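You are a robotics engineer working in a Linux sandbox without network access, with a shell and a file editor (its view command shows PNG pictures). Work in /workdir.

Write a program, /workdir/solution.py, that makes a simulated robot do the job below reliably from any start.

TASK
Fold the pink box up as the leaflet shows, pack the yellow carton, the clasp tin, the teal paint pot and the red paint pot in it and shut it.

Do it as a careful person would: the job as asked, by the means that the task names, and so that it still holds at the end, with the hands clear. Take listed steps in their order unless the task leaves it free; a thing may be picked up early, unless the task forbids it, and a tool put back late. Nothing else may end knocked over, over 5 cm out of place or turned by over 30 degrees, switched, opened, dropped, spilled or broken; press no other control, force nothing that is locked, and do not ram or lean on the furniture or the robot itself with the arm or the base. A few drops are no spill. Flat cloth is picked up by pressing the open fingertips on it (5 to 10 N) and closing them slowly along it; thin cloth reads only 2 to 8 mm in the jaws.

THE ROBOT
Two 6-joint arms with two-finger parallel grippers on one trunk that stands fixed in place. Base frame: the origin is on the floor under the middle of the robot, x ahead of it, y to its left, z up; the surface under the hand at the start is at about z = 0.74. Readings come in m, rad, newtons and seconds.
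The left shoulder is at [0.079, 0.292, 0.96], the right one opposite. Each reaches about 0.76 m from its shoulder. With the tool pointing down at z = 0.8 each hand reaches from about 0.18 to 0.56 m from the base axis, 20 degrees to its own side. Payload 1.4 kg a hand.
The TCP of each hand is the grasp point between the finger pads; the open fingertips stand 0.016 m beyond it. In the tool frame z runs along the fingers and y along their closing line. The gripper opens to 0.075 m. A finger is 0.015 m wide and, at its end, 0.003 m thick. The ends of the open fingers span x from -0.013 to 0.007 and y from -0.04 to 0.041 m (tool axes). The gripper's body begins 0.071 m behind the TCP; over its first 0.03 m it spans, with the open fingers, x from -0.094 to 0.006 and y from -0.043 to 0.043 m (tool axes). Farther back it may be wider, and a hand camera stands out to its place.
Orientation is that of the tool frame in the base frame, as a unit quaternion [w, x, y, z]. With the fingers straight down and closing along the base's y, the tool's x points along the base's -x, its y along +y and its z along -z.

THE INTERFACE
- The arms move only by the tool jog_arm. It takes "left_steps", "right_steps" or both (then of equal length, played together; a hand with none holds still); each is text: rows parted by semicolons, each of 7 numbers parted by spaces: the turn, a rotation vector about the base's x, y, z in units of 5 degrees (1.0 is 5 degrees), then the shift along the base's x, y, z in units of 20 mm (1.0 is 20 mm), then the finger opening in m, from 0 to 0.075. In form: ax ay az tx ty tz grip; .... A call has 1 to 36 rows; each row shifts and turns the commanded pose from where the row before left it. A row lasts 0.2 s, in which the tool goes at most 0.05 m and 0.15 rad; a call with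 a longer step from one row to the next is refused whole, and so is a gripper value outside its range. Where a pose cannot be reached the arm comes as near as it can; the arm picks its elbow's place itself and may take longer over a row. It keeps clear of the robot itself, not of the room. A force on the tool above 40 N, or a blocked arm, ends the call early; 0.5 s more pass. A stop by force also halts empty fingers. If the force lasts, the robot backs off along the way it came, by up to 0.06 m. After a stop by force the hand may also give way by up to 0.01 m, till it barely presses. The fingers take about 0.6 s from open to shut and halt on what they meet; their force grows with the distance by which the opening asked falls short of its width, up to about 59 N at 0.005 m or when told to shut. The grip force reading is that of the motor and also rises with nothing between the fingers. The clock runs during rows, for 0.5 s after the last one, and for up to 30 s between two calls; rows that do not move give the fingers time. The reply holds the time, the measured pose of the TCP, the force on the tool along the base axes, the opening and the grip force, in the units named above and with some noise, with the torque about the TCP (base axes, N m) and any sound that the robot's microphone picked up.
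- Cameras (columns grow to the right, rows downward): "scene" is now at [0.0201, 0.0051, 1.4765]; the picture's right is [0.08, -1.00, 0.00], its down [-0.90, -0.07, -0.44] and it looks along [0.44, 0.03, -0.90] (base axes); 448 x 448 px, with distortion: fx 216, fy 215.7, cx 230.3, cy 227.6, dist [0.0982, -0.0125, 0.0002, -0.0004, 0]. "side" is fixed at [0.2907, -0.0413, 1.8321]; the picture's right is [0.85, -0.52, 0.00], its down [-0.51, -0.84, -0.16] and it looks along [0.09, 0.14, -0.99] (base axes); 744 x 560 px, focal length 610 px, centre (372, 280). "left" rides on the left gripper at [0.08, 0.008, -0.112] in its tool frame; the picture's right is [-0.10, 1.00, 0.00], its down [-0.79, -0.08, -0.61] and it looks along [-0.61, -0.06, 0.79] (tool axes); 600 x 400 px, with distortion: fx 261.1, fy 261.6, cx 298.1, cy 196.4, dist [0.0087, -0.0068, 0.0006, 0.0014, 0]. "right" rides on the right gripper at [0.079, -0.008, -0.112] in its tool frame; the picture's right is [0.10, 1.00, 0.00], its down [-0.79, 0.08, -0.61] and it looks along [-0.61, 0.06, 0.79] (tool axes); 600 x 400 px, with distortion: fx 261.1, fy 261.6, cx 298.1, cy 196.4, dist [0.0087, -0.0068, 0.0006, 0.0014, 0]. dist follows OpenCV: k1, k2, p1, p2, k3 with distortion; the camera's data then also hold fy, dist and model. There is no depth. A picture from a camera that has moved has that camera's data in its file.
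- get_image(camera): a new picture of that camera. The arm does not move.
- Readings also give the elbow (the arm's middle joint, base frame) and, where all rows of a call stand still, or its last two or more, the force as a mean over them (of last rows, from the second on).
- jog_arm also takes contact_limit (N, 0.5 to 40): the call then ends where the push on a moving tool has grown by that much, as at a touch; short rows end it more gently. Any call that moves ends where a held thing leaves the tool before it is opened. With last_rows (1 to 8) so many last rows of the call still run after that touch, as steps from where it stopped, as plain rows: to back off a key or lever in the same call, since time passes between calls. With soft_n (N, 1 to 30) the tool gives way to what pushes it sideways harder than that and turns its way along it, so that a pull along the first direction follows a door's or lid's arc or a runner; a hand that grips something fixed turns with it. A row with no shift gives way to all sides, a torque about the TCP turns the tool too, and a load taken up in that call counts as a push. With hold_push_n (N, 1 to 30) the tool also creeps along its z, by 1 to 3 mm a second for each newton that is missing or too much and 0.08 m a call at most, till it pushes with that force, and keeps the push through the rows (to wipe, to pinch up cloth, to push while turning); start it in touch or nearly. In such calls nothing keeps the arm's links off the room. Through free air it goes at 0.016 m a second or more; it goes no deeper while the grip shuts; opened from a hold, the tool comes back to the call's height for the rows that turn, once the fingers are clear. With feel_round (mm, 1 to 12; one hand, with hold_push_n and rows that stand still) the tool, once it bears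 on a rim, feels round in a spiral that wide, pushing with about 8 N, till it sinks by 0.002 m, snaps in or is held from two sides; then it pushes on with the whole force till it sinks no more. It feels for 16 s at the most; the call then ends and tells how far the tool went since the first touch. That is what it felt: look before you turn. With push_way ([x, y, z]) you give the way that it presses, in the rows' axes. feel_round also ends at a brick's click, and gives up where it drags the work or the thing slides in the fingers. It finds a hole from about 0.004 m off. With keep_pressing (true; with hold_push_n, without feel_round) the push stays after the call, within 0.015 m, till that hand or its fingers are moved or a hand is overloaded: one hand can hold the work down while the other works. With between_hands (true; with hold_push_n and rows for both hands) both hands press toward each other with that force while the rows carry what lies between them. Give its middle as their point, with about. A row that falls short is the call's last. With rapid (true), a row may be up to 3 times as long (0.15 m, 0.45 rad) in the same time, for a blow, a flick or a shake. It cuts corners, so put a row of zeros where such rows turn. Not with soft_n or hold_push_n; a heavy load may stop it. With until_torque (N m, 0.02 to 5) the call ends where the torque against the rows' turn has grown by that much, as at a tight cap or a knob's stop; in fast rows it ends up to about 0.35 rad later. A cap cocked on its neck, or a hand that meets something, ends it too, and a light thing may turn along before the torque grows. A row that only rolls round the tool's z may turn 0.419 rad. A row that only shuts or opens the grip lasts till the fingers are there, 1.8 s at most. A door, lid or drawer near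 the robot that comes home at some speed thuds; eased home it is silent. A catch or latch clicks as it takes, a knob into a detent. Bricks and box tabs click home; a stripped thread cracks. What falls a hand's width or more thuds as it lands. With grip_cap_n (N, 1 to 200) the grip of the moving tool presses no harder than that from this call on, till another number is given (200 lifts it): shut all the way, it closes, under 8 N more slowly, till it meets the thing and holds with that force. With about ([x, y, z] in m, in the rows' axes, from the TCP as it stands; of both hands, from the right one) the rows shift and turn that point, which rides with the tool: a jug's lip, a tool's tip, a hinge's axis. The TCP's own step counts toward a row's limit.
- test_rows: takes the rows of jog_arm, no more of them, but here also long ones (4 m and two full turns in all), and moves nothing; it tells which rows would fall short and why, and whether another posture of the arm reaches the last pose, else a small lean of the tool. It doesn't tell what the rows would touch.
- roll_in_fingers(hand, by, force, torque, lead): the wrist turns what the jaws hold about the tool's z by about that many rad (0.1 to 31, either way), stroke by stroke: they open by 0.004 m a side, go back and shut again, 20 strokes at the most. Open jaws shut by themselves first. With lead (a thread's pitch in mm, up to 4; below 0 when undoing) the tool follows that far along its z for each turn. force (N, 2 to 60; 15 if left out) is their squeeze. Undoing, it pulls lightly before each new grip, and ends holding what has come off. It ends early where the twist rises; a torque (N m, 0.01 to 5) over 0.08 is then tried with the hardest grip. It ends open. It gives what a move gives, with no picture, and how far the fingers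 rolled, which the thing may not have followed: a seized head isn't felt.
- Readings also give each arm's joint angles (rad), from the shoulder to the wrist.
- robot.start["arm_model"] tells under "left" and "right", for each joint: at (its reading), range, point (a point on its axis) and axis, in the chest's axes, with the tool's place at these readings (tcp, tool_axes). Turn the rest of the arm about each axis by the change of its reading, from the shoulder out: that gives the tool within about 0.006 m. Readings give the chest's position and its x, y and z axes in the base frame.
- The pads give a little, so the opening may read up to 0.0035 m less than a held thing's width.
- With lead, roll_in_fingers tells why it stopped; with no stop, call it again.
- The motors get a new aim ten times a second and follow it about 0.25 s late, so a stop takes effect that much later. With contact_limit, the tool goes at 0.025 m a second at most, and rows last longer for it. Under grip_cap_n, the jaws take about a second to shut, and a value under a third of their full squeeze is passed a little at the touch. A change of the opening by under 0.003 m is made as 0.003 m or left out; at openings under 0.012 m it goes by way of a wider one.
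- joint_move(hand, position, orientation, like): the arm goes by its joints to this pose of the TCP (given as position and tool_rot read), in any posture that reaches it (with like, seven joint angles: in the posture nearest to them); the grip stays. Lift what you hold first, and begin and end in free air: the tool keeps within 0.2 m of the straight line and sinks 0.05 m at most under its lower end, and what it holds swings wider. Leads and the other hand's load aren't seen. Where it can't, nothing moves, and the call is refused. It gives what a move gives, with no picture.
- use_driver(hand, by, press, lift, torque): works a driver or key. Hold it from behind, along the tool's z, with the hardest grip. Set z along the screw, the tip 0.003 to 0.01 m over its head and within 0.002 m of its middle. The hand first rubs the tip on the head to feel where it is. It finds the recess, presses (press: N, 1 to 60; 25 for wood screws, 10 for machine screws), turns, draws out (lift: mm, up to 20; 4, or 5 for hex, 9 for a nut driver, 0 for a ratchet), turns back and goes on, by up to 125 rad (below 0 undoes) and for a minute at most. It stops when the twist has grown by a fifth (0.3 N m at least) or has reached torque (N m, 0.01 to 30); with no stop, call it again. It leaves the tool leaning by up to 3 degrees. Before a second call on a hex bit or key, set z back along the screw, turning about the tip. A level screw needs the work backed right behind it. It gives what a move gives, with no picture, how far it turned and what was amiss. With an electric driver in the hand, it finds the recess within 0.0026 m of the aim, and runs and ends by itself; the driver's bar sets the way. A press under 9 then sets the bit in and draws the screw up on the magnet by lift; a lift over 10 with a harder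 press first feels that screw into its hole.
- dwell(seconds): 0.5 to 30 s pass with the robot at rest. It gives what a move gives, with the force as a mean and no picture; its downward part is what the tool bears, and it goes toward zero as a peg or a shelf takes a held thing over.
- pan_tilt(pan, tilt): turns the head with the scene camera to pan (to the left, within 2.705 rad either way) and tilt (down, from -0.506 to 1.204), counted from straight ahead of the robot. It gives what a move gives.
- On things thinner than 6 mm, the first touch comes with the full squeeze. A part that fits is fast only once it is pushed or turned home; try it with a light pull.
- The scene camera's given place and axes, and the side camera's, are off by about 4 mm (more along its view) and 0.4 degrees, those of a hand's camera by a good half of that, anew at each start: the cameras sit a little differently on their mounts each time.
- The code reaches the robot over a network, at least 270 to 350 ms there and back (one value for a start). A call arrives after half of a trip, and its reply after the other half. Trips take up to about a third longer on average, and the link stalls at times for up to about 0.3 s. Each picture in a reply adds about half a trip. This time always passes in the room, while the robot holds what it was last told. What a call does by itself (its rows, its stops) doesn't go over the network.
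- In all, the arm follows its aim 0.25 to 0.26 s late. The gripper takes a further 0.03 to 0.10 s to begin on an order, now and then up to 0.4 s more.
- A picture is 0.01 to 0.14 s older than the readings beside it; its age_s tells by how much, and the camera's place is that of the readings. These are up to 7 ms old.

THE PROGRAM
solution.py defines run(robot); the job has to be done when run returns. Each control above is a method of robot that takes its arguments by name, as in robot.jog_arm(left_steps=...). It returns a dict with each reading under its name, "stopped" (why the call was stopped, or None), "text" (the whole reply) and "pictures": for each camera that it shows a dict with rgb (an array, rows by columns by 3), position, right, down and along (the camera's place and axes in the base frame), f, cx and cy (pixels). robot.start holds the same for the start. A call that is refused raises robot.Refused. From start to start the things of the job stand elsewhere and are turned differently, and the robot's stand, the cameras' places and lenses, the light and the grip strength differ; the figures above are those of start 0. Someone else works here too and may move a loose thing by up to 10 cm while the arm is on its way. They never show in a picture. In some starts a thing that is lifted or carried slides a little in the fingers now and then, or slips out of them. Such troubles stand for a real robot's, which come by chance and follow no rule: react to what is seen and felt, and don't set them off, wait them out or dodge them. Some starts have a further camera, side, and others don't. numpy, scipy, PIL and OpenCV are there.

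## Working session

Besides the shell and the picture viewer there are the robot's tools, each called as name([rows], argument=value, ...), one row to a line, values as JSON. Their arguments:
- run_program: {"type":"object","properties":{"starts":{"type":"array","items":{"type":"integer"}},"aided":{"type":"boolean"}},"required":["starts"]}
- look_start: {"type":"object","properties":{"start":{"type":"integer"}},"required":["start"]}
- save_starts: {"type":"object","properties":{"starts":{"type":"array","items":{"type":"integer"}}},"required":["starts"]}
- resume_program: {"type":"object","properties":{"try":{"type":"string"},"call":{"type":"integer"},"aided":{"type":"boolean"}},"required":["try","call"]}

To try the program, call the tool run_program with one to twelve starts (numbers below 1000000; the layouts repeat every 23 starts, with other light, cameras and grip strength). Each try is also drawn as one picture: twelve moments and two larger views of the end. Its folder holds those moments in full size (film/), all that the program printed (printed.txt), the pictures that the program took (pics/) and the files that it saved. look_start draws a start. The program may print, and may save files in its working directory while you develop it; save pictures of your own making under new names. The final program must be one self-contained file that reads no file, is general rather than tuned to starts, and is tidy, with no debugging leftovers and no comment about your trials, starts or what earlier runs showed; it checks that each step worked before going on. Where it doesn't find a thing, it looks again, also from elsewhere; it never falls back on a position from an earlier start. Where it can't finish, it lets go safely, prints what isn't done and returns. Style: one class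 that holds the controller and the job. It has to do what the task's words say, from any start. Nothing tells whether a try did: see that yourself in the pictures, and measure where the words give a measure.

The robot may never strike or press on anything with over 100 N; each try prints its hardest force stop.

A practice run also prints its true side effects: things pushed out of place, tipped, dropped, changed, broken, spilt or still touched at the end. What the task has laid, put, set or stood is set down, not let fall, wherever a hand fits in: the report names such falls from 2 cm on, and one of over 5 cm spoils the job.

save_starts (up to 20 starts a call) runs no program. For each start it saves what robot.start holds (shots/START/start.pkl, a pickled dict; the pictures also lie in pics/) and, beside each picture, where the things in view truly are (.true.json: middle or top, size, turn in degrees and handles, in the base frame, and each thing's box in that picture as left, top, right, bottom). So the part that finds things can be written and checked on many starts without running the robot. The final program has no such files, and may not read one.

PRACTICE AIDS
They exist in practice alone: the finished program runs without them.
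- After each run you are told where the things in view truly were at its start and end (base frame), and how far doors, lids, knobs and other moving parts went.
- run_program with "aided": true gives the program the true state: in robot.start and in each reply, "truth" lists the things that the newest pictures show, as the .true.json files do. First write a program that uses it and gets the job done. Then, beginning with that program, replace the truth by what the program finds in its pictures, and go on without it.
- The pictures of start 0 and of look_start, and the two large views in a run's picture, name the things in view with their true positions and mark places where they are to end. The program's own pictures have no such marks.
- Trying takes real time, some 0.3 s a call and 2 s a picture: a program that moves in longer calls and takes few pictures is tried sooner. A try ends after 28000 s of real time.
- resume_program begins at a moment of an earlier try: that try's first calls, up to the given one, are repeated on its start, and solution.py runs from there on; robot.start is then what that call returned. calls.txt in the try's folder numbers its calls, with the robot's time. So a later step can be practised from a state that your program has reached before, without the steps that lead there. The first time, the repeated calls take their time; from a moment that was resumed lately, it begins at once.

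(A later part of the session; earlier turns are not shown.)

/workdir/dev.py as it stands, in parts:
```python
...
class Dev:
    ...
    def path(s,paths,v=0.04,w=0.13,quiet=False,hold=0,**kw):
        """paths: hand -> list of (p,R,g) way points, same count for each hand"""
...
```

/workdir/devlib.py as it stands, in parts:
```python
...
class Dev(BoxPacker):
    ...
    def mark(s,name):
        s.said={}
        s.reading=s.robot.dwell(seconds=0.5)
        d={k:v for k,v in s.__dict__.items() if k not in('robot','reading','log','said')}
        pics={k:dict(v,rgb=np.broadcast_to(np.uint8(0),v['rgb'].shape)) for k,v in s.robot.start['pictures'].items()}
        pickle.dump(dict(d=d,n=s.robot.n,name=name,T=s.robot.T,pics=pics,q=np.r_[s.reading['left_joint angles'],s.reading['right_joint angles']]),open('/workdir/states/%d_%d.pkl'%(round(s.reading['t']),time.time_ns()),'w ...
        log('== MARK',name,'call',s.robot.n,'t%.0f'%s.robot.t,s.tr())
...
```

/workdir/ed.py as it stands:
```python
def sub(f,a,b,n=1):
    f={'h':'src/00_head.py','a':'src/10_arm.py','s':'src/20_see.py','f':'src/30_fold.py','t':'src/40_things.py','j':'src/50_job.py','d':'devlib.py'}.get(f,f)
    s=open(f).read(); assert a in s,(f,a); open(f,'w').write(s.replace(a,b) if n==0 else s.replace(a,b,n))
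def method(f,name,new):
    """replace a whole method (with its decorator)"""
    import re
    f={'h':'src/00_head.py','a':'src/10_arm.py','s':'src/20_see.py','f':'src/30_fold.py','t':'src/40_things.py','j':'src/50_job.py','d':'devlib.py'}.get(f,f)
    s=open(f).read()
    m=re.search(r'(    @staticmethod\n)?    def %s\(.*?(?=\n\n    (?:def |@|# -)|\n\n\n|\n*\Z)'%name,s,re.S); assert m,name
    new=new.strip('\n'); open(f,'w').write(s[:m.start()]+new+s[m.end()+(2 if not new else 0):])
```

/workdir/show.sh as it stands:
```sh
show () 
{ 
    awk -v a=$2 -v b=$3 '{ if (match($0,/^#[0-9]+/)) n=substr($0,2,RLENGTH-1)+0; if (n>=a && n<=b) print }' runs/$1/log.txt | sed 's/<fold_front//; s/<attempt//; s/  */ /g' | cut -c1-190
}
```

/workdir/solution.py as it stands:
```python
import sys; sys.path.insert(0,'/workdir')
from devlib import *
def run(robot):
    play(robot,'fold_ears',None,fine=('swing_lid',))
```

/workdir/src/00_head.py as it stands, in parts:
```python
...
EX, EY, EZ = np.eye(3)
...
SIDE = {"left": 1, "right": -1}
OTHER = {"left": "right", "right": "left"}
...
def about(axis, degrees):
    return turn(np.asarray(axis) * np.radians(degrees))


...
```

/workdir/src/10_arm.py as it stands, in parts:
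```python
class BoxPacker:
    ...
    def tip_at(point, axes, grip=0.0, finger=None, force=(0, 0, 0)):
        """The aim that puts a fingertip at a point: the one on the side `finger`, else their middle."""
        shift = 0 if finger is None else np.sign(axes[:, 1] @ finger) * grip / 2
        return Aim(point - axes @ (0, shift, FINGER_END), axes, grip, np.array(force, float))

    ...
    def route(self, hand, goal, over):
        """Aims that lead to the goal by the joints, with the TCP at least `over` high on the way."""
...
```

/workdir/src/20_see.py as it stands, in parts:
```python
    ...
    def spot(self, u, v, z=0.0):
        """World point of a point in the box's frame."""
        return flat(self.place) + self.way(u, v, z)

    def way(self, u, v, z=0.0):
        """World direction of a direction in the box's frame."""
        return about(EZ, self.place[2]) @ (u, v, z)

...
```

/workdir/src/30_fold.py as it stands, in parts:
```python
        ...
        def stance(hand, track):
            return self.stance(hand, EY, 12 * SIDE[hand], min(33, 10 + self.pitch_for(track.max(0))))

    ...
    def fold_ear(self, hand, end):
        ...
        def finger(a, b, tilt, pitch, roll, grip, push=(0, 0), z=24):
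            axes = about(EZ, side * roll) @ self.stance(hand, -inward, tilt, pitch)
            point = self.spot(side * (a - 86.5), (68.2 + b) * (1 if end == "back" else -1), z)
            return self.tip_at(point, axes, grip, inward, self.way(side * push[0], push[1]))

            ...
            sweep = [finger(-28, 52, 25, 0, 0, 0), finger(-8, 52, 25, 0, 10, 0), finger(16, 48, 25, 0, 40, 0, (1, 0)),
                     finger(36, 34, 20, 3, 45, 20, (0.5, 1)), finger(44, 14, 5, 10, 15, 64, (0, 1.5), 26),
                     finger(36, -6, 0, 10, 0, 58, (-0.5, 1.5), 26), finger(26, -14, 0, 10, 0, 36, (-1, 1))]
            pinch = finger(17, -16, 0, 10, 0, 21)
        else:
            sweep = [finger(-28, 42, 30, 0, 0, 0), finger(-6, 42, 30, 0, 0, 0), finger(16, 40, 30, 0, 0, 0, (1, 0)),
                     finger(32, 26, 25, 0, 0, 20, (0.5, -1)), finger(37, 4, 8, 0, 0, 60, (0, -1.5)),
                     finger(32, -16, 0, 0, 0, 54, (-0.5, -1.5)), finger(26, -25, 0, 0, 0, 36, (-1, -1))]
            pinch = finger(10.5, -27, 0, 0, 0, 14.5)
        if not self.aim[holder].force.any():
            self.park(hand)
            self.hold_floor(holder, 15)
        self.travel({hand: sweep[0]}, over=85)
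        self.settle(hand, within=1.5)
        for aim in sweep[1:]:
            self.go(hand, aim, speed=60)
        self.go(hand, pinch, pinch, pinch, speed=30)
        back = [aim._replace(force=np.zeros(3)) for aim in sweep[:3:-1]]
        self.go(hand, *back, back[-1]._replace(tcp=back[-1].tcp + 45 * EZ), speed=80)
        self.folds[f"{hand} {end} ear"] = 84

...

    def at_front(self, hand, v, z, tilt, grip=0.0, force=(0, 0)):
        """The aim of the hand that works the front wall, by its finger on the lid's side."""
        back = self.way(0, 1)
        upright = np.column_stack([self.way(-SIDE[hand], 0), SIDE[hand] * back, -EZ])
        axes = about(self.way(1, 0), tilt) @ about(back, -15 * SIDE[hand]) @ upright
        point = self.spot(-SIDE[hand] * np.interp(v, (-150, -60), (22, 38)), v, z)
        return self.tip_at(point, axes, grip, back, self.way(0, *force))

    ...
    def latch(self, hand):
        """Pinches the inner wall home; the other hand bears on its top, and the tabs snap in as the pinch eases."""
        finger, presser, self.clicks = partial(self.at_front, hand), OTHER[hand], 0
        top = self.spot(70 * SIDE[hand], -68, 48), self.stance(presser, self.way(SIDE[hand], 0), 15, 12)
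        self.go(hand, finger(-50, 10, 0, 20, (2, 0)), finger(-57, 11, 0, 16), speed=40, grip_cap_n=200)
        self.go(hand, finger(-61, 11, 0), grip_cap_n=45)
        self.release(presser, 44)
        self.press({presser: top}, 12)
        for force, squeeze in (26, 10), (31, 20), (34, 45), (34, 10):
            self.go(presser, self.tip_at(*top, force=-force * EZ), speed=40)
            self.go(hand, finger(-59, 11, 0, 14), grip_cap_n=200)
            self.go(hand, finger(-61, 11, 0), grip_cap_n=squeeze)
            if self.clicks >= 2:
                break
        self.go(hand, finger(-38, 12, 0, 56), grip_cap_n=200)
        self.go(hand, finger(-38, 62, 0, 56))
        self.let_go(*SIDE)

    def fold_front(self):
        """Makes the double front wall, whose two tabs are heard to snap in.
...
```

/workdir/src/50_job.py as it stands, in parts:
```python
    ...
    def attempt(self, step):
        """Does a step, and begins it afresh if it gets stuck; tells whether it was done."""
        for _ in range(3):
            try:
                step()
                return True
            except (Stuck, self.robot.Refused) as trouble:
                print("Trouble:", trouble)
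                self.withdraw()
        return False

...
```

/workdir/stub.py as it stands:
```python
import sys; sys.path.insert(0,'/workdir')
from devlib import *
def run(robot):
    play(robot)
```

```bash
cd /workdir && grep  "LOOK\|MARK\|TROUBLE" runs/070_start74/log.txt | cut -c1-200; . ./show.sh; show 070_start74 447 484 | cut -c1-170
```

```text
   LOOK #212 share 0.80 [378.9  47.6 -91.1] err [ 5.9  2.6 -1.1] RFE 84/80 RBE 90/89 LFE 81/81 LBE 85/85
== MARK fold_ears call 213 t418 LS=79 RS=81 LFE=81 RFE=80 LBE=85 RBE=89 | 373 45 1 y-90 t0
   LOOK #226 share 0.79 [415.   40.1 -44.9] err [4.  2.1 0.1] 
== MARK fold_front call 260 t500 LS=89 RS=89 LFE=90 RFE=90 LBE=85 RBE=88 FW=89 WT=82 IW=98 | 412 46 2 y-45 t0
   LOOK #274 share 0.91 [356.5  40.4 -90.2] err [ 4.5  2.4 -0.2] BW 17/16
   LOOK #299 share 0.92 [361.3  40.  -89.4] err [ 5.3  3.  -0.4] LW 102/100
   LOOK #325 share 0.92 [363.8  40.7 -89.6] err [ 5.8  3.7 -0.6] RW 102/100
== MARK fold_wings call 326 t632 LS=89 RS=89 LFE=90 RFE=90 LBE=84 RBE=88 FW=89 WT=82 IW=98 BW=15 | 358 37 1 y-89 t0
   LOOK #338 share 0.85 [ 400.4  104.6 -180.7] err [ 5.4  3.6 -0.7] BW 14/15
   LOOK #357 share 0.88 [ 398.2   99.2 -180.1] err [ 3.2 -0.8 -0.1] FL 58/54
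== MARK fold_flap call 358 t702 LS=90 RS=89 LBE=84 RBE=88 WT=82 BW=15 LW=100 RW=100 FL=54 | 395 100 1 y-180 t0
   LOOK #365 share 0.87 [ 399.7  104.1 -180.2] err [ 4.7  4.1 -0.2] 
   LOOK #381 share 0.85 [ 399.   104.5 -180.2] err [ 4.   4.5 -0.2] 
   LOOK #397 share 0.86 [ 400.2  104.5 -180.4] err [ 5.2  4.5 -0.4] 
   LOOK #418 share 0.86 [ 400.   103.6 -180.3] err [ 5.   3.6 -0.3] 
   LOOK #442 share 0.81 [ 398.3  105.2 -180.1] err [ 3.3  5.2 -0.1] 
== MARK pack_all call 443 t872 LS=90 RS=89 LFE=90 RFE=90 LBE=84 RBE=88 FW=89 WT=82 IW=98 BW=15 | 395 100 1 y-180 t0
   LOOK #484 share 0.79 [ 404.   113.2 -180. ] err [ 8.   5.2 -0. ] BW 85/90 LID 94/92
   LOOK #484 share 0.79 [ 404.   113.4 -180. ] err [ 8.   5.4 -0. ] BW 84/90 LID 95/92
== MARK close call 485 t943 RS=89 RFE=90 RBE=90 FW=89 WT=82 IW=98 BW=90 LID=92 RW=100 FL=88 | 396 108 1 y-180 t0
#447 t881 settle<press<swing_lid r tip [ 0.9 291.6 10.3] err [ 0.9 -0.1 0.3] F [ 0 -1 -3] w0 | 395 100 1 y-180 t0
#448 t883 press<swing_lid<close l tip [ -0.7 -68.5 44.8] err [-0.7 -2.3 -3. ] F [2 2 9] w0 | 395 100 1 y-180 t0
#449 t885 r tip [ 0.8 243.2 11.2] err [ 0.9 -1.4 1.2] F [-3 1 -2] w0 | 395 100 1 y-180 t0
#450 t887 r tip [ -0.3 226.6 71.7] err [-0.3 -1.7 2.3] F [ 0 0 -3] w0 LID=2 | 395 100 1 y-180 t0
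#451 t888 r tip [ 0. 194.8 109.9] err [-0. -2.4 1.8] F [ 0 1 -4] w0 LID=7 | 395 100 2 y-180 t0
#452 t890 r tip [ -0. 143.6 133.8] err [-0.1 -1.2 3. ] F [5 3 0] w0 LID=10 | 395 100 2 y-180 t1
#453 t892 r tip [ -0.9 100.8 136.8] err [-0.9 -1.1 2.1] F [1 2 1] w0 | 395 100 2 y-180 t0
#454 t893 r tip [ -1.6 56.7 135.3] err [-1.5 -3.3 1.6] F [0 1 0] w0 BW=91 | 395 100 1 y-180 t0
#455 t895 r tip [ 0.4 30. 122.2] err [ 0.4 0.5 -1.4] F [3 5 1] w0 LID=30 | 395 100 2 y-180 t0
#456 t896 r tip [ 0.4 12.9 108.6] err [ 0.3 -0.1 0.6] F [6 5 2] w0 LID=45 | 395 100 1 y-180 t0
#457 t897 r tip [-0.9 5.4 94.8] err [-0.9 -2.5 2.9] F [6 5 2] w0 LID=56 | 395 100 1 y-180 t0
#458 t898 r tip [-2.3 9.3 82.3] err [-2.3 -4. 3.9] F [5 4 1] w0 LID=62 | 395 100 1 y-180 t0
#459 t900 r tip [-1.7 49. 64.7] err [-1.7 -5.4 0.6] F [-5 -5 0] w75 LBE=90 RBE=90 LID=65 | 395 100 1 y-180 t0
#460 t902 r tip [-1. 49.2 55.4] err [-1.1 -3.7 1.8] F [-3 -2 1] w75 | 395 100 1 y-180 t0
#461 t903 r tip [ 0.6 46. 51.8] err [ 0.6 4.1 -1.9] F [-1 1 3] w75 | 395 100 1 y-180 t0
#462 t904 settle<swing_lid<close r tip [ 0.8 43.4 52. ] err [ 0.7 1.7 -1.8] F [0 2 3] w75 | 395 100 1 y-180 t0
#463 t905 settle<swing_lid<close r tip [ 0.8 43. 52.3] err [ 0.7 1.4 -1.5] F [2 4 2] w75 | 395 100 1 y-180 t0
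#464 t906 settle<swing_lid<close r tip [ 0.9 42.5 52.6] err [ 0.9 0.9 -1.3] F [-4 1 2] w75 | 395 100 1 y-180 t0
#465 t907 l tip [ 0.3 -67.1 48.4] err [ 0.2 -1.1 0.3] F [-3 -1 -2] w0 | 395 102 1 y-180 t0
#466 t909 l tip [ 0.3 -100.1 61.5] err [ 0.2 -0.1 -0.4] F [ 0 2 -2] w0 | 395 102 1 y-180 t0
#467 t910 l tip [ -0.1 -115.9 87.8] err [-0.2 0.1 -0.2] F [ 0 1 -1] w0 | 395 102 1 y-180 t0
#468 t912 tuck_flap<close l tip [ 0.1 -50.2 123.9] err [0.1 1. 0.8] F [-2 -1 -1] w30 | 395 102 1 y-180 t0
#469 t914 both<tuck_flap<close l tip [ 0.5 -53.4 91.2] err [ 0.4 0.6 -0.5] F [ 0 -3 3] w30 r tip [-0.7 38.4 55.8] err [-0.6 -3. 1.8] F [-3 1 -1] w75 BW=89 LID=71 FL=73 | 
#470 t916 both<tuck_flap<close l tip [ 0.4 -38.4 85.4] err [0.3 3.6 2. ] F [ 0 -5 2] w30 r tip [-0.5 39.1 54.1] err [-0.5 -1.7 1.1] F [6 8 2] w75 BW=84 LID=73 FL=116 | 39
#471 t917 settle<tuck_flap<close l tip [ 0.2 -39.5 84.8] err [0. 2.4 1.3] F [ 2 -2 3] w30 r tip [-0.5 39.3 53.9] err [-0.5 -1.5 0.9] F [1 5 4] w75 | 396 106 1 y-180 t0
#472 t918 settle<tuck_flap<close l tip [ 0.1 -40.8 84.8] err [0. 1.2 1.4] F [-3 -4 -2] w30 FL=112 | 396 106 1 y-180 t0
#473 t920 both<tuck_flap<close l tip [ 1. -46.2 64.9] err [0.9 1.7 2.6] F [-1 -2 3] w30 r tip [-0.8 32.3 51.3] err [-0.8 -5.3 3.4] F [4 7 4] w75 BW=90 LID=74 FL=117 | 396
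#474 t922 settle<tuck_flap<close l tip [ 0.4 -46.2 63.8] err [0.4 1.7 1.6] F [-1 -4 1] w30 | 396 107 1 y-180 t0
#475 t924 tuck_flap<close r tip [-2. 33.4 39.7] err [-2. -2.2 -2. ] F [1 0 3] w75 l tip [ -1.3 -89.2 71.1] err [-1.1 -5.8 -4.6] F [ 2 1 -1] w30 LID=89 FL=91 | 396 107 1 y
#476 t926 travel<press<tuck_flap l tip [ 0.7 -44.2 58.8] err [0.6 0.8 1.3] F [ 1 -2 3] w0 | 396 107 1 y-180 t0
#477 t928 settle<press<tuck_flap l tip [ 1.6 -45.2 56.2] err [ 1.5 -0.1 -1.3] F [-2 0 0] w0 | 396 107 1 y-180 t0
#478 t929 settle<press<tuck_flap l tip [ 0.3 -45.5 56.7] err [ 0.3 -0.5 -0.9] F [ 1 1 -1] w0 | 396 107 1 y-180 t0
#479 t930 press<tuck_flap<close l tip [ 2.6 -50.8 42.9] err [ 2.6 -5.5 -4.5] F [0 0 2] w0 LID=92 FL=88 | 396 108 1 y-180 t0
#480 t932 tuck_flap<close r tip [ -1.8 49.6 103.8] err [-1.8 -5.8 2.1] F [-2 -2 -3] w75 | 396 108 1 y-180 t0
#481 t934 let_go<tuck_flap<close l tip [ -0. -46.7 105.9] err [-0. -1.7 -1.7] F [ 2 -1 -2] w0 | 396 108 1 y-180 t0
#482 t936 travel<park<look l tip [ 147.9 -176.9 264. ] err [ 4.7 -2.1 -0.9] F [-1 0 2] w0 | 396 108 1 y-180 t0
#483 t939 travel<glance<look r tip [ 73.2 -10.2 164. ] err [-0.1 -1.7 -2.9] F [-3 -6 2] w0 | 396 108 1 y-180 t0
 LOOK #484 share 0.79 [ 404. 113.2 -180. ] err [ 8. 5.2 -0. ] BW 85/90 LID 94/92
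 LOOK #484 share 0.79 [ 404. 113.4 -180. ] err [ 8. 5.4 -0. ] BW 84/90 LID 95/92
 note showing {'yellow carton': np.float64(0.3058071573575337), 'clasp tin': np.float64(0.4882971710628934), 'teal paint pot': np.float64(0.1913825107945336), 'red paint 
== MARK close call 485 t943 RS=89 RFE=90 RBE=90 FW=89 WT=82 IW=98 BW=90 LID=92 RW=100 FL=88 | 396 108 1 y-180 t0
```

```bash
cd /workdir && cat > e1.py <<'E'
from ed import *
sub('f','''finger(10.5, -27, 0, 0, 0, 14.5)''','''finger(9.5, -27, 0, 0, 0, 13.5)''')
sub('f','''        self.folds[f"{hand} {end} ear"] = 84''','''        self.folds[f"{hand} {end} ear"] = 80 if end == "front" else 88''')
sub('j','''except (Stuck, self.robot.Refused) as trouble:''','''except (Stuck, self.robot.Refused, ValueError) as trouble:''')
E
PYTHONPATH=/workdir python e1.py && cat build.py && python build.py && python -m pyflakes solution.py; wc -l solution.py; tail -20 solution.py
```

```text
"""builds the single-file solution"""
import glob,re,sys
s=''.join(open(f).read() for f in sorted(glob.glob('/workdir/src/*.py')))
s=re.sub(r'\n *self\.note\(.*\)(?=\n)','',s)
s=re.sub(r'\n *self\.scores = .*(?=\n)','',s)
s=re.sub(r'\n\n    def note\(self, \*words\):\n        pass','',s)
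s=s.rstrip('\n')+'\n\n\ndef run(robot):\n    BoxPacker(robot).work()\n'
assert 'note' not in s and 'scores' not in s
compile(s,'solution.py','exec')
open(sys.argv[1] if len(sys.argv)>1 else '/workdir/solution.py','w').write(s)
print(len(s.splitlines()),'lines, longest',max(map(len,s.splitlines())))
1669 lines, longest 142
1669 solution.py

    def attempt(self, step):
        """Does a step, and begins it afresh if it gets stuck; tells whether it was done."""
        for _ in range(3):
            try:
                step()
                return True
            except (Stuck, self.robot.Refused, ValueError) as trouble:
                print("Trouble:", trouble)
                self.withdraw()
        return False

    def work(self):
        left = list(itertools.dropwhile(lambda step: self.attempt(step[1]), self.steps().items()))
        self.withdraw()
        print("Not done: " + ", ".join(name for name, _ in left) if left else "The box is folded, packed and shut.")


def run(robot):
    BoxPacker(robot).work()
python3.13: No module named pyflakes
```

run_program(starts=[100,101])

```text
start 100: the program ran to its end; ended at 825 s after 432 calls; force stops 0; side effects: none; picture: runs/071_start100/film.png
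truly, at the start (base frame, m): pink box middle [0.367, -0.072, 0.741], turned -124.0 degrees; yellow carton middle [0.317, -0.326, 0.753], turned 88.0 degrees; pink box inside top [0.368, -0.073, 0.743], turned -124.0 degrees; clasp tin middle [0.401, -0.284, 0.751], turned -143.0 degrees; teal paint pot middle [0.264, 0.167, 0.756], turned 110.0 degrees; red paint pot middle [0.439, 0.219, 0.756], turned -175.0 degrees; pink box inner wall middle [0.246, 0.01, 0.741], turned to 0.0 degrees (shut 90.0, open 0.0); pink box wall top middle [0.267, -0.005, 0.741], turned to -0.0 degrees (shut 90.0, open 0.0); pink box front wall middle [0.289, -0.019, 0.741], turned to -0.0 degrees (shut 90.0, open 0.0); pink box left front ear middle [0.348, 0.072, 0.741], turned to -0.0 degrees (shut 90.0, open 0.0); pink box right side middle [0.305, -0.163, 0.741], turned to 0.0 degrees (shut 90.0, open 0.0); pink box right front ear middle [0.225, -0.108, 0.741], turned to -0.0 degrees (shut 90.0, open 0.0); pink box left side middle [0.428, 0.018, 0.741], turned to 0.0 degrees (shut 90.0, open 0.0); pink box right back ear middle [0.383, -0.215, 0.741], turned to 0.0 degrees (shut 90.0, open 0.0); pink box back wall middle [0.445, -0.125, 0.741], turned to -0.0 degrees (shut 90.0, open 0.0); pink box right lid wing middle [0.465, -0.259, 0.741], turned to 0.0 degrees (shut 90.0, open 0.0)
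truly, at the end (base frame, m): pink box middle [0.396, 0.03, 0.741], turned -179.0 degrees; yellow carton middle [0.37, 0.009, 0.756], turned -178.0 degrees; pink box inside top [0.396, 0.028, 0.743], turned -179.0 degrees; clasp tin middle [0.439, 0.009, 0.754], turned -143.0 degrees; teal paint pot middle [0.427, 0.062, 0.759], turned 80.0 degrees; red paint pot middle [0.365, 0.059, 0.759], turned 95.0 degrees; green clay dish middle [0.24, 0.326, 0.751], turned -90.0 degrees; stepped side panel middle [0.45, 0.332, 0.854], turned -90.0 degrees; price tag middle [0.325, 0.37, 0.765], turned -90.0 degrees; card holder middle [0.325, 0.37, 0.747], turned -90.0 degrees; pink clay dish middle [0.24, 0.414, 0.751], turned -90.0 degrees; stepped side panel middle [0.45, 0.408, 0.854], turned -90.0 degrees; pink box right front ear middle [0.336, 0.097, 0.764], turned to 89.6 degrees (shut 90.0, open 0.0); pink box wall top middle [0.394, 0.098, 0.787], turned to 81.8 degrees (shut 90.0, open 0.0); pink box front wall middle [0.394, 0.101, 0.764], turned to 89.4 degrees (shut 90.0, open 0.0); pink box inner wall middle [0.395, 0.094, 0.765], turned to 97.2 degrees (shut 90.0, open 0.0)
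truly, parts that move: pink box inner wall turns from 90 (shut) to 0 (open) degrees: 0 at the start, 0 to 108.3 on the way, 97.2 at the end; pink box wall top turns from 90 (shut) to 0 (open) degrees: -0 at the start, -0 to 98.3 on the way, 81.8 at the end; pink box front wall turns from 90 (shut) to 0 (open) degrees: -0 at the start, -0 to 90.7 on the way, 89.4 at the end; pink box left front ear turns from 90 (shut) to 0 (open) degrees: -0 at the start, -24.7 to 148.3 on the way, 89.6 at the end; pink box right side turns from 90 (shut) to 0 (open) degrees: 0 at the start, 0 to 144.8 on the way, 89.5 at the end; pink box right front ear turns from 90 (shut) to 0 (open) degrees: -0 at the start, -23.9 to 150.3 on the way, 89.6 at the end; pink box left side turns from 90 (shut) to 0 (open) degrees: 0 at the start, -0.1 to 145.2 on the way, 89.5 at the end; pink box right back ear turns from 90 (shut) to 0 (open) degrees: 0 at the start, -23.9 to 165.3 on the way, 90 at the end
The box is folded, packed and shut.

start 101: the program ran to its end; ended at 610 s after 323 calls; force stops 1, the hardest at 83 N; side effects: none; picture: runs/071_start101/film.png
truly, at the start (base frame, m): pink box middle [0.443, -0.021, 0.741], turned -63.0 degrees; yellow carton middle [0.352, -0.284, 0.753], turned 135.0 degrees; pink box inside top [0.444, -0.021, 0.743], turned -63.0 degrees; clasp tin middle [0.562, -0.253, 0.751], turned 146.0 degrees; teal paint pot middle [0.478, 0.301, 0.756], turned -1.0 degrees; red paint pot middle [0.339, 0.13, 0.756], turned 87.0 degrees; pink box left side middle [0.393, 0.076, 0.741], turned to 0.0 degrees (shut 90.0, open 0.0); pink box left back ear middle [0.476, 0.118, 0.741], turned to 0.0 degrees (shut 90.0, open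 0.0); pink box left front ear middle [0.307, 0.031, 0.741], turned to -0.0 degrees (shut 90.0, open 0.0); pink box inner wall middle [0.313, -0.088, 0.741], turned to 0.0 degrees (shut 90.0, open 0.0); pink box wall top middle [0.336, -0.076, 0.741], turned to -0.0 degrees (shut 90.0, open 0.0); pink box right front ear middle [0.406, -0.163, 0.741], turned to -0.0 degrees (shut 90.0, open 0.0); pink box front wall middle [0.359, -0.064, 0.741], turned to -0.0 degrees (shut 90.0, open 0.0); pink box left lid wing middle [0.563, 0.152, 0.741], turned to 0.0 degrees (shut 90.0, open 0.0); green clay dish middle [0.34, 0.376, 0.751], turned -90.0 degrees; pink box back wall middle [0.526, 0.022, 0.741], turned to -0.0 degrees (shut 90.0, open 0.0)
truly, at the end (base frame, m): pink box middle [0.428, -0.23, 0.749], turned -121.0 degrees; yellow carton middle [0.348, -0.425, 0.753], turned 180.0 degrees; pink box inside top [0.43, -0.231, 0.75], turned -121.0 degrees; clasp tin middle [0.567, -0.316, 0.751], turned 132.0 degrees; teal paint pot middle [0.478, 0.301, 0.756], turned -1.0 degrees; red paint pot middle [0.324, 0.141, 0.756], turned 84.0 degrees; pink box right front ear middle [0.331, -0.244, 0.767], turned to 78.7 degrees (shut 90.0, open 0.0); pink box inner wall middle [0.352, -0.185, 0.786], turned to 60.7 degrees (shut 90.0, open 0.0); pink box right side middle [0.38, -0.306, 0.771], turned to 81.7 degrees (shut 90.0, open 0.0); pink box wall top middle [0.336, -0.175, 0.772], turned to 52.3 degrees (shut 90.0, open 0.0); pink box front wall middle [0.351, -0.184, 0.755], turned to 42.0 degrees (shut 90.0, open 0.0); green clay dish middle [0.34, 0.376, 0.751], turned -90.0 degrees; pink box right back ear middle [0.452, -0.32, 0.782], turned to 86.3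 degrees (shut 90.0, open 0.0); pink box left front ear middle [0.395, -0.138, 0.767], turned to 78.3 degrees (shut 90.0, open 0.0); price tag middle [0.425, 0.42, 0.765], turned -90.0 degrees; pink clay dish middle [0.34, 0.464, 0.751], turned -90.0 degrees
truly, parts that move: pink box left side turns from 90 (shut) to 0 (open) degrees: 0 at the start, 0 to 146.1 on the way, 81.9 at the end; pink box left back ear turns from 90 (shut) to 0 (open) degrees: 0 at the start, -27.5 to 165.5 on the way, 86.4 at the end; pink box left front ear turns from 90 (shut) to 0 (open) degrees: -0 at the start, -27.5 to 148.5 on the way, 78.3 at the end; pink box inner wall turns from 90 (shut) to 0 (open) degrees: 0 at the start, 0 to 109.2 on the way, 60.7 at the end; pink box wall top turns from 90 (shut) to 0 (open) degrees: -0 at the start, -0 to 98.3 on the way, 52.3 at the end; pink box right front ear turns from 90 (shut) to 0 (open) degrees: -0 at the start, -27.9 to 151.4 on the way, 78.7 at the end; pink box front wall turns from 90 (shut) to 0 (open) degrees: -0 at the start, -0 to 90.7 on the way, 42 at the end; pink box left lid wing turns from 90 (shut) to 0 (open) degrees: 0 at the start, -0.1 to 1.4 on the way, 1.2 at the end
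Trouble: an arm was stopped on its way
Trouble: an arm was stopped on its way
Trouble: the front wall could not be lifted
Not done: making the front wall, folding the wings, folding the flap, packing the things, shutting the lid
```

```bash
cd /workdir && cp solution.py fallback_071.py && cp stub.py solution.py && ls runs/071_start101 runs/071_start101/film; sed -n 205,325p runs/071_start101/calls.txt | grep -v "jog_arm$" | cut -c1-200; ls runs/071_start101/pics | tail -12; cat runs/071_start101/printed.txt
```

```text
runs/071_start101:
calls.txt
film
film.png
pics
printed.txt
solution.py

runs/071_start101/film:
00_0s.png
01_20s.png
02_47s.png
03_88s.png
04_107s.png
05_138s.png
06_175s.png
07_226s.png
08_286s.png
09_396s.png
10_492s.png
11_610s.png
215 411.6 s get_image
261 492.2 s get_image
285 545.3 s get_image
149_right.json
149_right.png
182_right.json
182_right.png
238_right.json
238_right.png
252_right.json
252_right.png
302_right.json
302_right.png
327_right.json
327_right.png
Trouble: an arm was stopped on its way
Trouble: an arm was stopped on its way
Trouble: the front wall could not be lifted
Not done: making the front wall, folding the wings, folding the flap, packing the things, shutting the lid
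```

View /workdir/runs/071_start101/film.png

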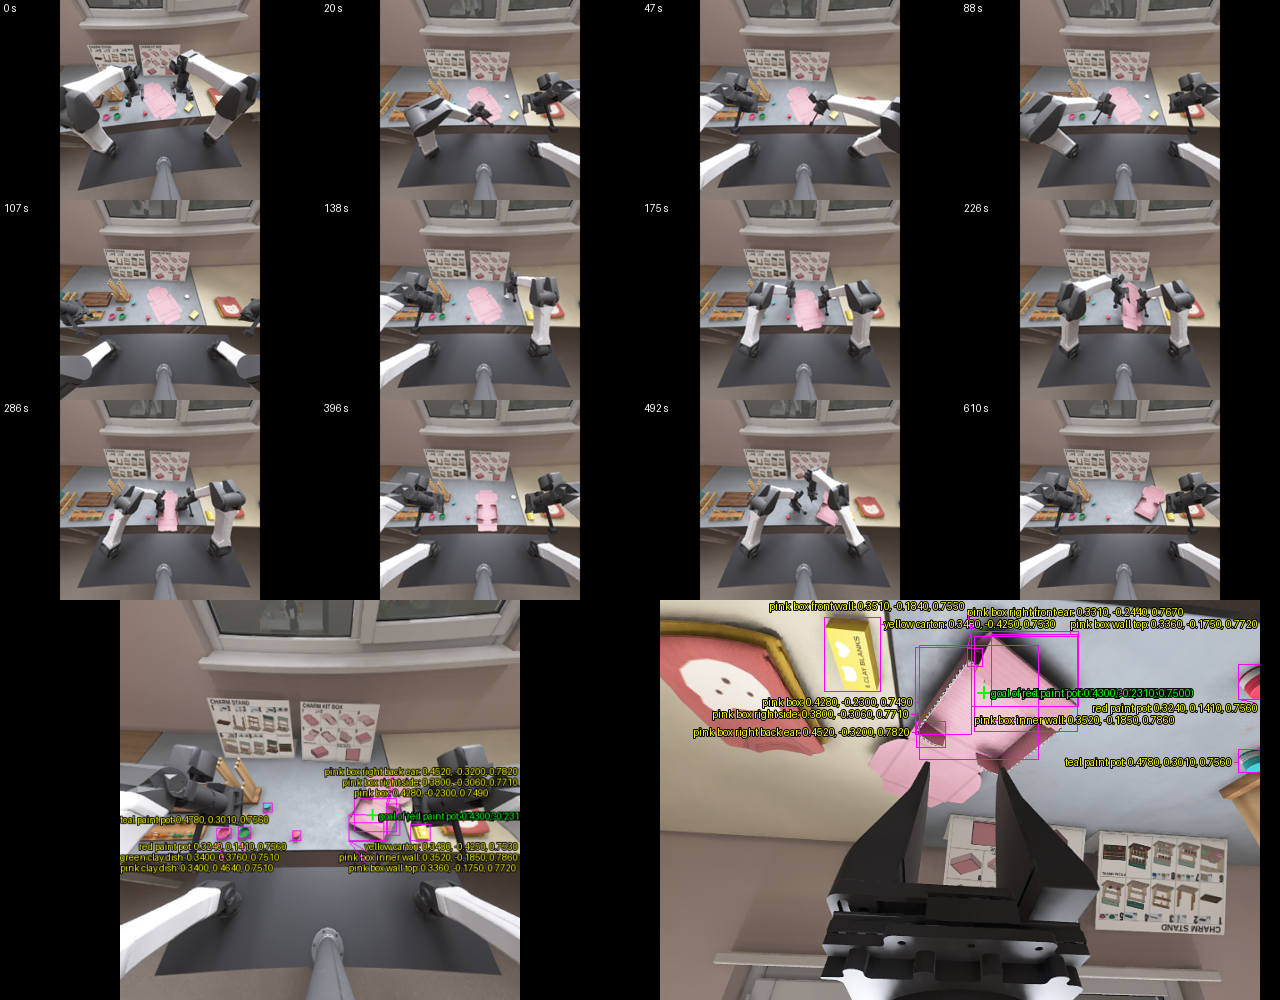

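```bash
cd /workdir && cat > solution.py <<'E'
import sys; sys.path.insert(0,'/workdir')
from devlib import *
def run(robot):
    d=Dev(robot)
    steps=list(d.steps().values())
    try:
        for f in steps[:6]:
            f(); d.done=f.__name__; d.mark(f.__name__)
    except Stuck as e: print('FAIL',e,d.robot.n)
E
sed -n 215,262p runs/071_start101/calls.txt | tr '\n' ';'
```

```text
215 411.6 s get_image;216 417.3 s jog_arm;217 418.3 s jog_arm;218 420.2 s jog_arm;219 422.1 s jog_arm;220 424.7 s jog_arm;221 425.9 s jog_arm;222 427.6 s jog_arm;223 428.8 s jog_arm;224 429.9 s jog_arm;225 431.1 s jog_arm;226 432.5 s jog_arm;227 433.7 s jog_arm;228 434.9 s jog_arm;229 436.1 s jog_arm;230 437.3 s jog_arm;231 438.3 s jog_arm;232 439.3 s jog_arm;233 440.6 s jog_arm;234 441.6 s jog_arm;235 442.6 s jog_arm;236 443.8 s jog_arm;237 445.0 s jog_arm;238 446.4 s jog_arm;239 447.4 s jog_arm;240 448.6 s jog_arm;241 449.8 s jog_arm;242 450.8 s jog_arm;243 451.9 s jog_arm;244 453.2 s jog_arm;245 456.2 s jog_arm;246 461.3 s jog_arm;247 465.2 s jog_arm;248 466.5 s jog_arm;249 467.5 s jog_arm;250 469.9 s jog_arm;251 470.9 s jog_arm;252 472.2 s jog_arm;253 473.4 s jog_arm;254 477.6 s jog_arm;255 481.2 s jog_arm;256 482.2 s jog_arm;257 484.6 s jog_arm;258 487.4 s jog_arm;259 488.4 s jog_arm;260 491.9 s jog_arm;261 492.2 s get_image;262 497.9 s jog_arm;
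```

run_program(starts=[101], aided=true)

```text
start 101: the program ran to its end; ended at 470 s after 251 calls; force stops 0; side effects: kit box front is still touched; kit box inner is still touched; picture: runs/072_start101/film.png
truly, at the start (base frame, m): pink box middle [0.443, -0.021, 0.741], turned -63.0 degrees; yellow carton middle [0.352, -0.284, 0.753], turned 135.0 degrees; pink box inside top [0.444, -0.021, 0.743], turned -63.0 degrees; clasp tin middle [0.562, -0.253, 0.751], turned 146.0 degrees; teal paint pot middle [0.478, 0.301, 0.756], turned -1.0 degrees; red paint pot middle [0.339, 0.13, 0.756], turned 87.0 degrees; pink box left side middle [0.393, 0.076, 0.741], turned to 0.0 degrees (shut 90.0, open 0.0); pink box left back ear middle [0.476, 0.118, 0.741], turned to 0.0 degrees (shut 90.0, open 0.0); pink box left front ear middle [0.307, 0.031, 0.741], turned to -0.0 degrees (shut 90.0, open 0.0); pink box inner wall middle [0.313, -0.088, 0.741], turned to 0.0 degrees (shut 90.0, open 0.0); pink box wall top middle [0.336, -0.076, 0.741], turned to -0.0 degrees (shut 90.0, open 0.0); pink box right front ear middle [0.406, -0.163, 0.741], turned to -0.0 degrees (shut 90.0, open 0.0); pink box front wall middle [0.359, -0.064, 0.741], turned to -0.0 degrees (shut 90.0, open 0.0); pink box left lid wing middle [0.563, 0.152, 0.741], turned to 0.0 degrees (shut 90.0, open 0.0); green clay dish middle [0.34, 0.376, 0.751], turned -90.0 degrees; pink box back wall middle [0.526, 0.022, 0.741], turned to -0.0 degrees (shut 90.0, open 0.0)
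truly, at the end (base frame, m): pink box middle [0.423, -0.027, 0.742], turned -44.0 degrees; yellow carton middle [0.347, -0.426, 0.753], turned 180.0 degrees; pink box inside top [0.424, -0.026, 0.744], turned -44.0 degrees; clasp tin middle [0.553, -0.319, 0.751], turned 147.0 degrees; teal paint pot middle [0.478, 0.301, 0.756], turned -1.0 degrees; red paint pot middle [0.324, 0.147, 0.756], turned 87.0 degrees; pink box right front ear middle [0.417, -0.117, 0.766], turned to 89.6 degrees (shut 90.0, open 0.0); pink box inner wall middle [0.377, -0.074, 0.767], turned to 107.5 degrees (shut 90.0, open 0.0); pink box front wall middle [0.373, -0.079, 0.765], turned to 90.0 degrees (shut 90.0, open 0.0); pink box wall top middle [0.375, -0.076, 0.788], turned to 72.8 degrees (shut 90.0, open 0.0); pink box right side middle [0.485, -0.088, 0.765], turned to 88.4 degrees (shut 90.0, open 0.0); pink box left front ear middle [0.334, -0.036, 0.764], turned to 89.6 degrees (shut 90.0, open 0.0); pink box left side middle [0.361, 0.033, 0.764], turned to 90.9 degrees (shut 90.0, open 0.0); pink box right back ear middle [0.515, -0.02, 0.766], turned to 86.3 degrees (shut 90.0, open 0.0); pink box left back ear middle [0.427, 0.065, 0.764], turned to 87.6 degrees (shut 90.0, open 0.0); pink box back wall middle [0.488, 0.041, 0.742], turned to 0.4 degrees (shut 90.0, open 0.0)
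truly, parts that move: pink box left side turns from 90 (shut) to 0 (open) degrees: 0 at the start, 0 to 141.2 on the way, 90.9 at the end; pink box left back ear turns from 90 (shut) to 0 (open) degrees: 0 at the start, -11.9 to 166.3 on the way, 87.6 at the end; pink box left front ear turns from 90 (shut) to 0 (open) degrees: -0 at the start, -11.9 to 150.7 on the way, 89.6 at the end; pink box inner wall turns from 90 (shut) to 0 (open) degrees: 0 at the start, 0 to 108 on the way, 107.5 at the end; pink box wall top turns from 90 (shut) to 0 (open) degrees: -0 at the start, -0 to 98.4 on the way, 72.8 at the end; pink box right front ear turns from 90 (shut) to 0 (open) degrees: -0 at the start, -27.9 to 148.8 on the way, 89.6 at the end; pink box front wall turns from 90 (shut) to 0 (open) degrees: -0 at the start, -0 to 90.7 on the way, 90 at the end; pink box left lid wing turns from 90 (shut) to 0 (open) degrees: 0 at the start, -0.1 to 1.4 on the way, 1.2 at the end
FAIL an arm was stopped on its way 251
```

```bash
cd /workdir && . ./show.sh; show 072_start101 226 260; grep -n "def clearance" -A14 src/*.py
```

```text
#226 t432 travel<glance r tip [ 24.3 -26.3 129.8] err [ 0.7 -2.1 -0.2] F [-2 -8 -1] w0 | 420 -31 2 y-45 t0
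 LOOK #227 share 0.81 [414. -29.8 -44.1] err [-6. 1.2 0.9] 
#228 t438 travel<roll_front r tip [ 23.7 -178.7 12.8] err [1.6 0.2 0.7] F [0 0 3] w0 | 421 -31 3 y-45 t1
#229 t439 settle<roll_front r tip [ 21.7 -180.4 11. ] err [-0.3 -1.3 -1. ] F [-2 -2 2] w0 | 421 -31 3 y-45 t1
#230 t440 settle<roll_front r tip [ 21.4 -179. 11.4] err [-0.5 0.1 -0.6] F [-1 -1 2] w0 | 421 -31 3 y-45 t1
#231 t442 roll_front l tip [-82.8 18.1 74.6] err [-0.3 0.4 -1.4] F [ 2 1 -4] w2 LS=72 | 418 -28 37 y-44 t18
#232 t444 roll_front r tip [ 25. -158.7 7.5] err [2.8 4.1 1.5] F [-2 -3 2] w0 FW=2 | 421 -22 35 y-43 t19
#233 t447 roll_front r tip [ 26.1 -151.3 33.6] err [3.7 1.7 0.7] F [ 3 0 -4] w0 l tip [-85.6 22.4 10.1] err [-2.9 4.4 -4. ] F [-2 1 12] w2 LS=89 FW=16 WT=11 IW=9 | 422 -27 1 y-45 t0
#234 t448 roll_front r tip [ 26.5 -143.3 47.8] err [ 2.9 -1.2 -0.7] F [ 2 -2 -4] w0 FW=23 WT=13 IW=11 | 422 -27 1 y-45 t0
#235 t449 roll_front r tip [ 27.6 -132.4 59.1] err [ 1.2 -2.4 -1.7] F [ 0 -4 -3] w8 LFE=85 FW=32 WT=19 | 423 -26 1 y-44 t0
#236 t450 roll_front r tip [ 29.8 -116.9 66.6] err [ 0.2 -0.6 -0.7] F [-1 -6 3] w22 RS=80 LFE=87 FW=51 WT=16 IW=9 | 424 -26 1 y-44 t0
#237 t452 roll_front r tip [ 32. -100.1 69.5] err [-1.1 1. 1.1] F [ 0 -4 2] w34 RS=78 RFE=84 FW=68 WT=14 IW=7 | 424 -26 1 y-44 t0
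#238 t453 roll_front r tip [ 33.6 -83.3 70.8] err [-2.3 1.2 1.2] F [-1 -3 0] w34 LFE=89 RFE=87 FW=80 | 424 -26 1 y-44 t0
#239 t454 roll_front r tip [ 37. -68.5 69.7] err [-1. 0.4 0.4] F [-1 -6 3] w37 RFE=92 FW=91 | 424 -26 1 y-44 t0
#240 t455 roll_front r tip [ 36.3 -54. 57.1] err [-1.7 1.3 0.6] F [-1 -6 4] w44 RFE=96 WT=37 IW=14 | 425 -26 1 y-44 t0
#241 t456 roll_front r tip [ 36.4 -48.4 42.1] err [-1.5 4.2 3.5] F [-2 -4 6] w50 RS=84 LFE=91 RFE=98 WT=62 | 425 -26 1 y-43 t0
#242 t458 roll_front r tip [ 36.5 -49.4 27.2] err [-1.6 4.6 2.1] F [-1 -4 7] w41 RS=91 RFE=94 WT=98 | 425 -26 1 y-43 t0
#243 t459 roll_front r tip [ 36.2 -50.3 16.7] err [-1.8 6.3 2.3] F [-1 -4 6] w30 RFE=92 IW=43 | 425 -26 1 y-43 t0
#244 t460 roll_front r tip [ 36.8 -51.1 8.4] err [-1.2 5.5 2.4] F [ 0 -4 5] w27 RFE=90 IW=55 | 425 -26 1 y-43 t0
#245 t461 roll_front r tip [ 37. -50.2 9.2] err [-1.1 6.4 3.2] F [1 0 3] w28 | 425 -26 1 y-43 t0
#246 t462 latch r tip [ 38.5 -58.4 11.4] err [0.3 6.2 0.5] F [ 1 6 -1] w18 LS=91 RS=89 FW=89 WT=81 IW=86 | 425 -26 2 y-44 t1
#247 t464 latch r tip [ 36.8 -61.6 11.9] err [-1.1 -0.6 0.9] F [ 0 -3 -1] w9 WT=72 IW=108 | 425 -26 2 y-44 t1
#248 t465 release<latch l tip [-83.7 20.4 11.6] err [-1. 2.4 -2.4] F [ 3 1 -1] w2 | 423 -27 2 y-44 t0
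#249 t466 release<latch l tip [-83.2 19.5 11.1] err [-0.6 1.7 -2.9] F [ 0 1 -2] w44 | 423 -27 2 y-44 t0
#250 t468 release<latch l tip [-82.5 19.6 82.1] err [ 0. 1.8 -1.9] F [ 2 2 -2] w44 | 423 -27 2 y-44 t1
 >> #251 left hand out of reach, approached as far as the arm can: row 3 (row 3: the arm would meet the other arm; short by 0.006 m and 0.017 rad)
#251 t470 travel<press<latch STOP l tip [-68.7 -34.2 93.4] err [ 2.8 5.3 -1. ] F [ 4 -1 -1] w0 | 423 -27 2 y-44 t0
src/40_things.py:152:    def clearance(self, aim, card=np.zeros((0, 3)), but=None):
src/40_things.py-153-        """How far the gripper stays from the robot, from raised card and from all things but one."""
src/40_things.py-154-        corners = GRIPPER + (0, aim.grip / 2, FINGER_END)
src/40_things.py-155-        points = aim.tcp + np.vstack([corners, corners * (1, -1, 1)]) @ aim.axes.T
src/40_things.py-156-        apart = points[:, None] - card
src/40_things.py-157-        gaps = [points[:, 0] - TRUNK_FRONT + 3 * (points[:, 2] - TRUNK_TOP).clip(0),
src/40_things.py-158-                np.hypot(points[:, 0] - 60, np.abs(points[:, 1]) - 300) - SHOULDER_RADIUS,
src/40_things.py-159-                np.maximum(np.hypot(apart[..., 0], apart[..., 1]), apart[..., 2]).min(1, initial=99) - 4]
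src/40_things.py-160-        gaps += [np.maximum(self.gap(name, place, points), points[:, 2] - THINGS[name].height)
src/40_things.py-161-                 for name, place in self.things.items() if name != but]
src/40_things.py-162-        return np.min(gaps)
src/40_things.py-163-
src/40_things.py-164-    def best_grasp(self, name, place, pitches):
src/40_things.py-165-        """The heading and pitch in which a thing at this place is taken most easily, and how easily (1: well)."""
src/40_things.py-166-        thing, card = THINGS[name], self.raised_card()
```

View /workdir/runs/072_start101/film.png

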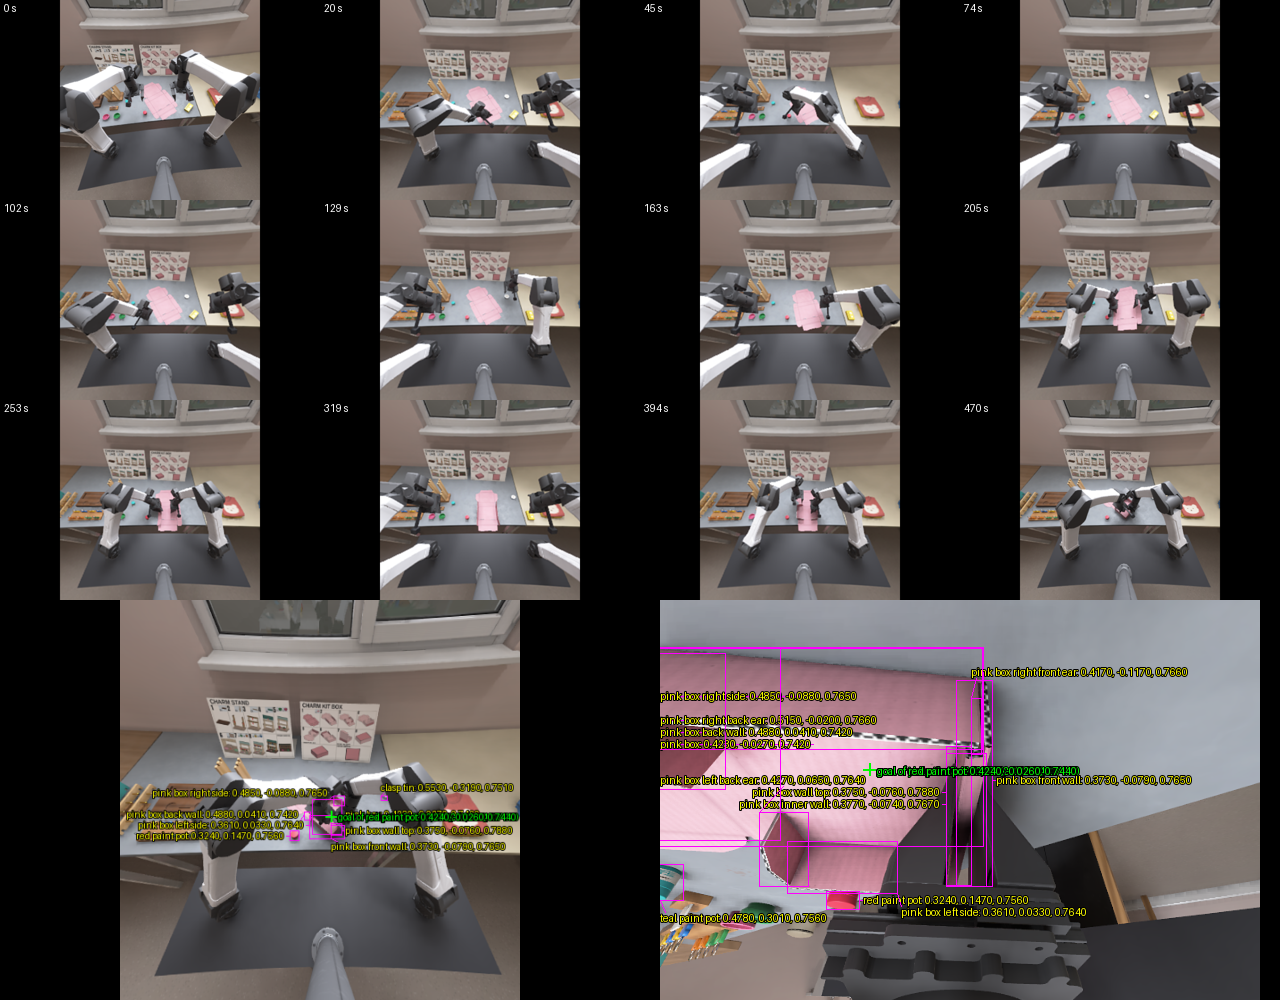

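```bash
cd /workdir && cat > e1.py <<'E'
from ed import *
sub('f','''    def at_front(self, hand, v, z, tilt, grip=0.0, force=(0, 0)):
        """The aim of the hand that works the front wall, by its finger on the lid's side."""
        back = self.way(0, 1)
        upright = np.column_stack([self.way(-SIDE[hand], 0), SIDE[hand] * back, -EZ])
        axes = about(self.way(1, 0), tilt) @ about(back, -15 * SIDE[hand]) @ upright
        point = self.spot(-SIDE[hand] * np.interp(v, (-150, -60), (22, 38)), v, z)''','''    def at_front(self, hand, v, z, tilt, grip=0.0, force=(0, 0), lean=15.0):
        """The aim of the hand that works the front wall, by its finger on the lid's side; it leans away from the other."""
        back = self.way(0, 1)
        upright = np.column_stack([self.way(-SIDE[hand], 0), SIDE[hand] * back, -EZ])
        axes = about(self.way(1, 0), tilt) @ about(back, -lean * SIDE[hand]) @ upright
        point = self.spot(-SIDE[hand] * np.interp(v, (-150, -60), (22, 46)), v, z)''')
sub('f','''partial(self.at_front, hand), OTHER[hand], 0''','''partial(self.at_front, hand, lean=27), OTHER[hand], 0''')
E
PYTHONPATH=/workdir python e1.py && grep MARK runs/072_start101/log.txt | cut -c1-80; cat > solution.py <<'E'
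import sys; sys.path.insert(0,'/workdir')
from devlib import *
def run(robot):
    d=Dev(robot)
    old=d.press
    def press(spots,force,others=None):
        if force==12:
            for tilt in 15,10,5,0,-5:
                aim=d.tip_at(d.spot(-70,-68,48),d.stance('left',d.way(-1,0),tilt,12))
                rows=d.rows('left',d.route('left',aim,110),200)
                r=robot.test_rows(left_steps=';'.join(x.text for x in rows[:36])); print(tilt,len(rows),r['text'][:230].replace('\n',' '))
        old(spots,force,others)
    d.press=press
    d.fold_front(); d.mark('fold_front'); print(d.clicks)
E
```

```text
== MARK survey call 44 t89  | 443 -21 1 y-63 t0
== MARK clear_the_way call 84 t148  | 443 -21 1 y-63 t0
== MARK lay_blank call 103 t187  | 377 -37 2 y-90 t0
== MARK fold_sides call 163 t316 LS=76 RS=82 LFE=-2 RFE=-10 LBE=-2 RBE=-10 | 376
== MARK fold_ears call 213 t405 LS=72 RS=78 LFE=79 RFE=78 LBE=88 RBE=86 | 376 -3
```

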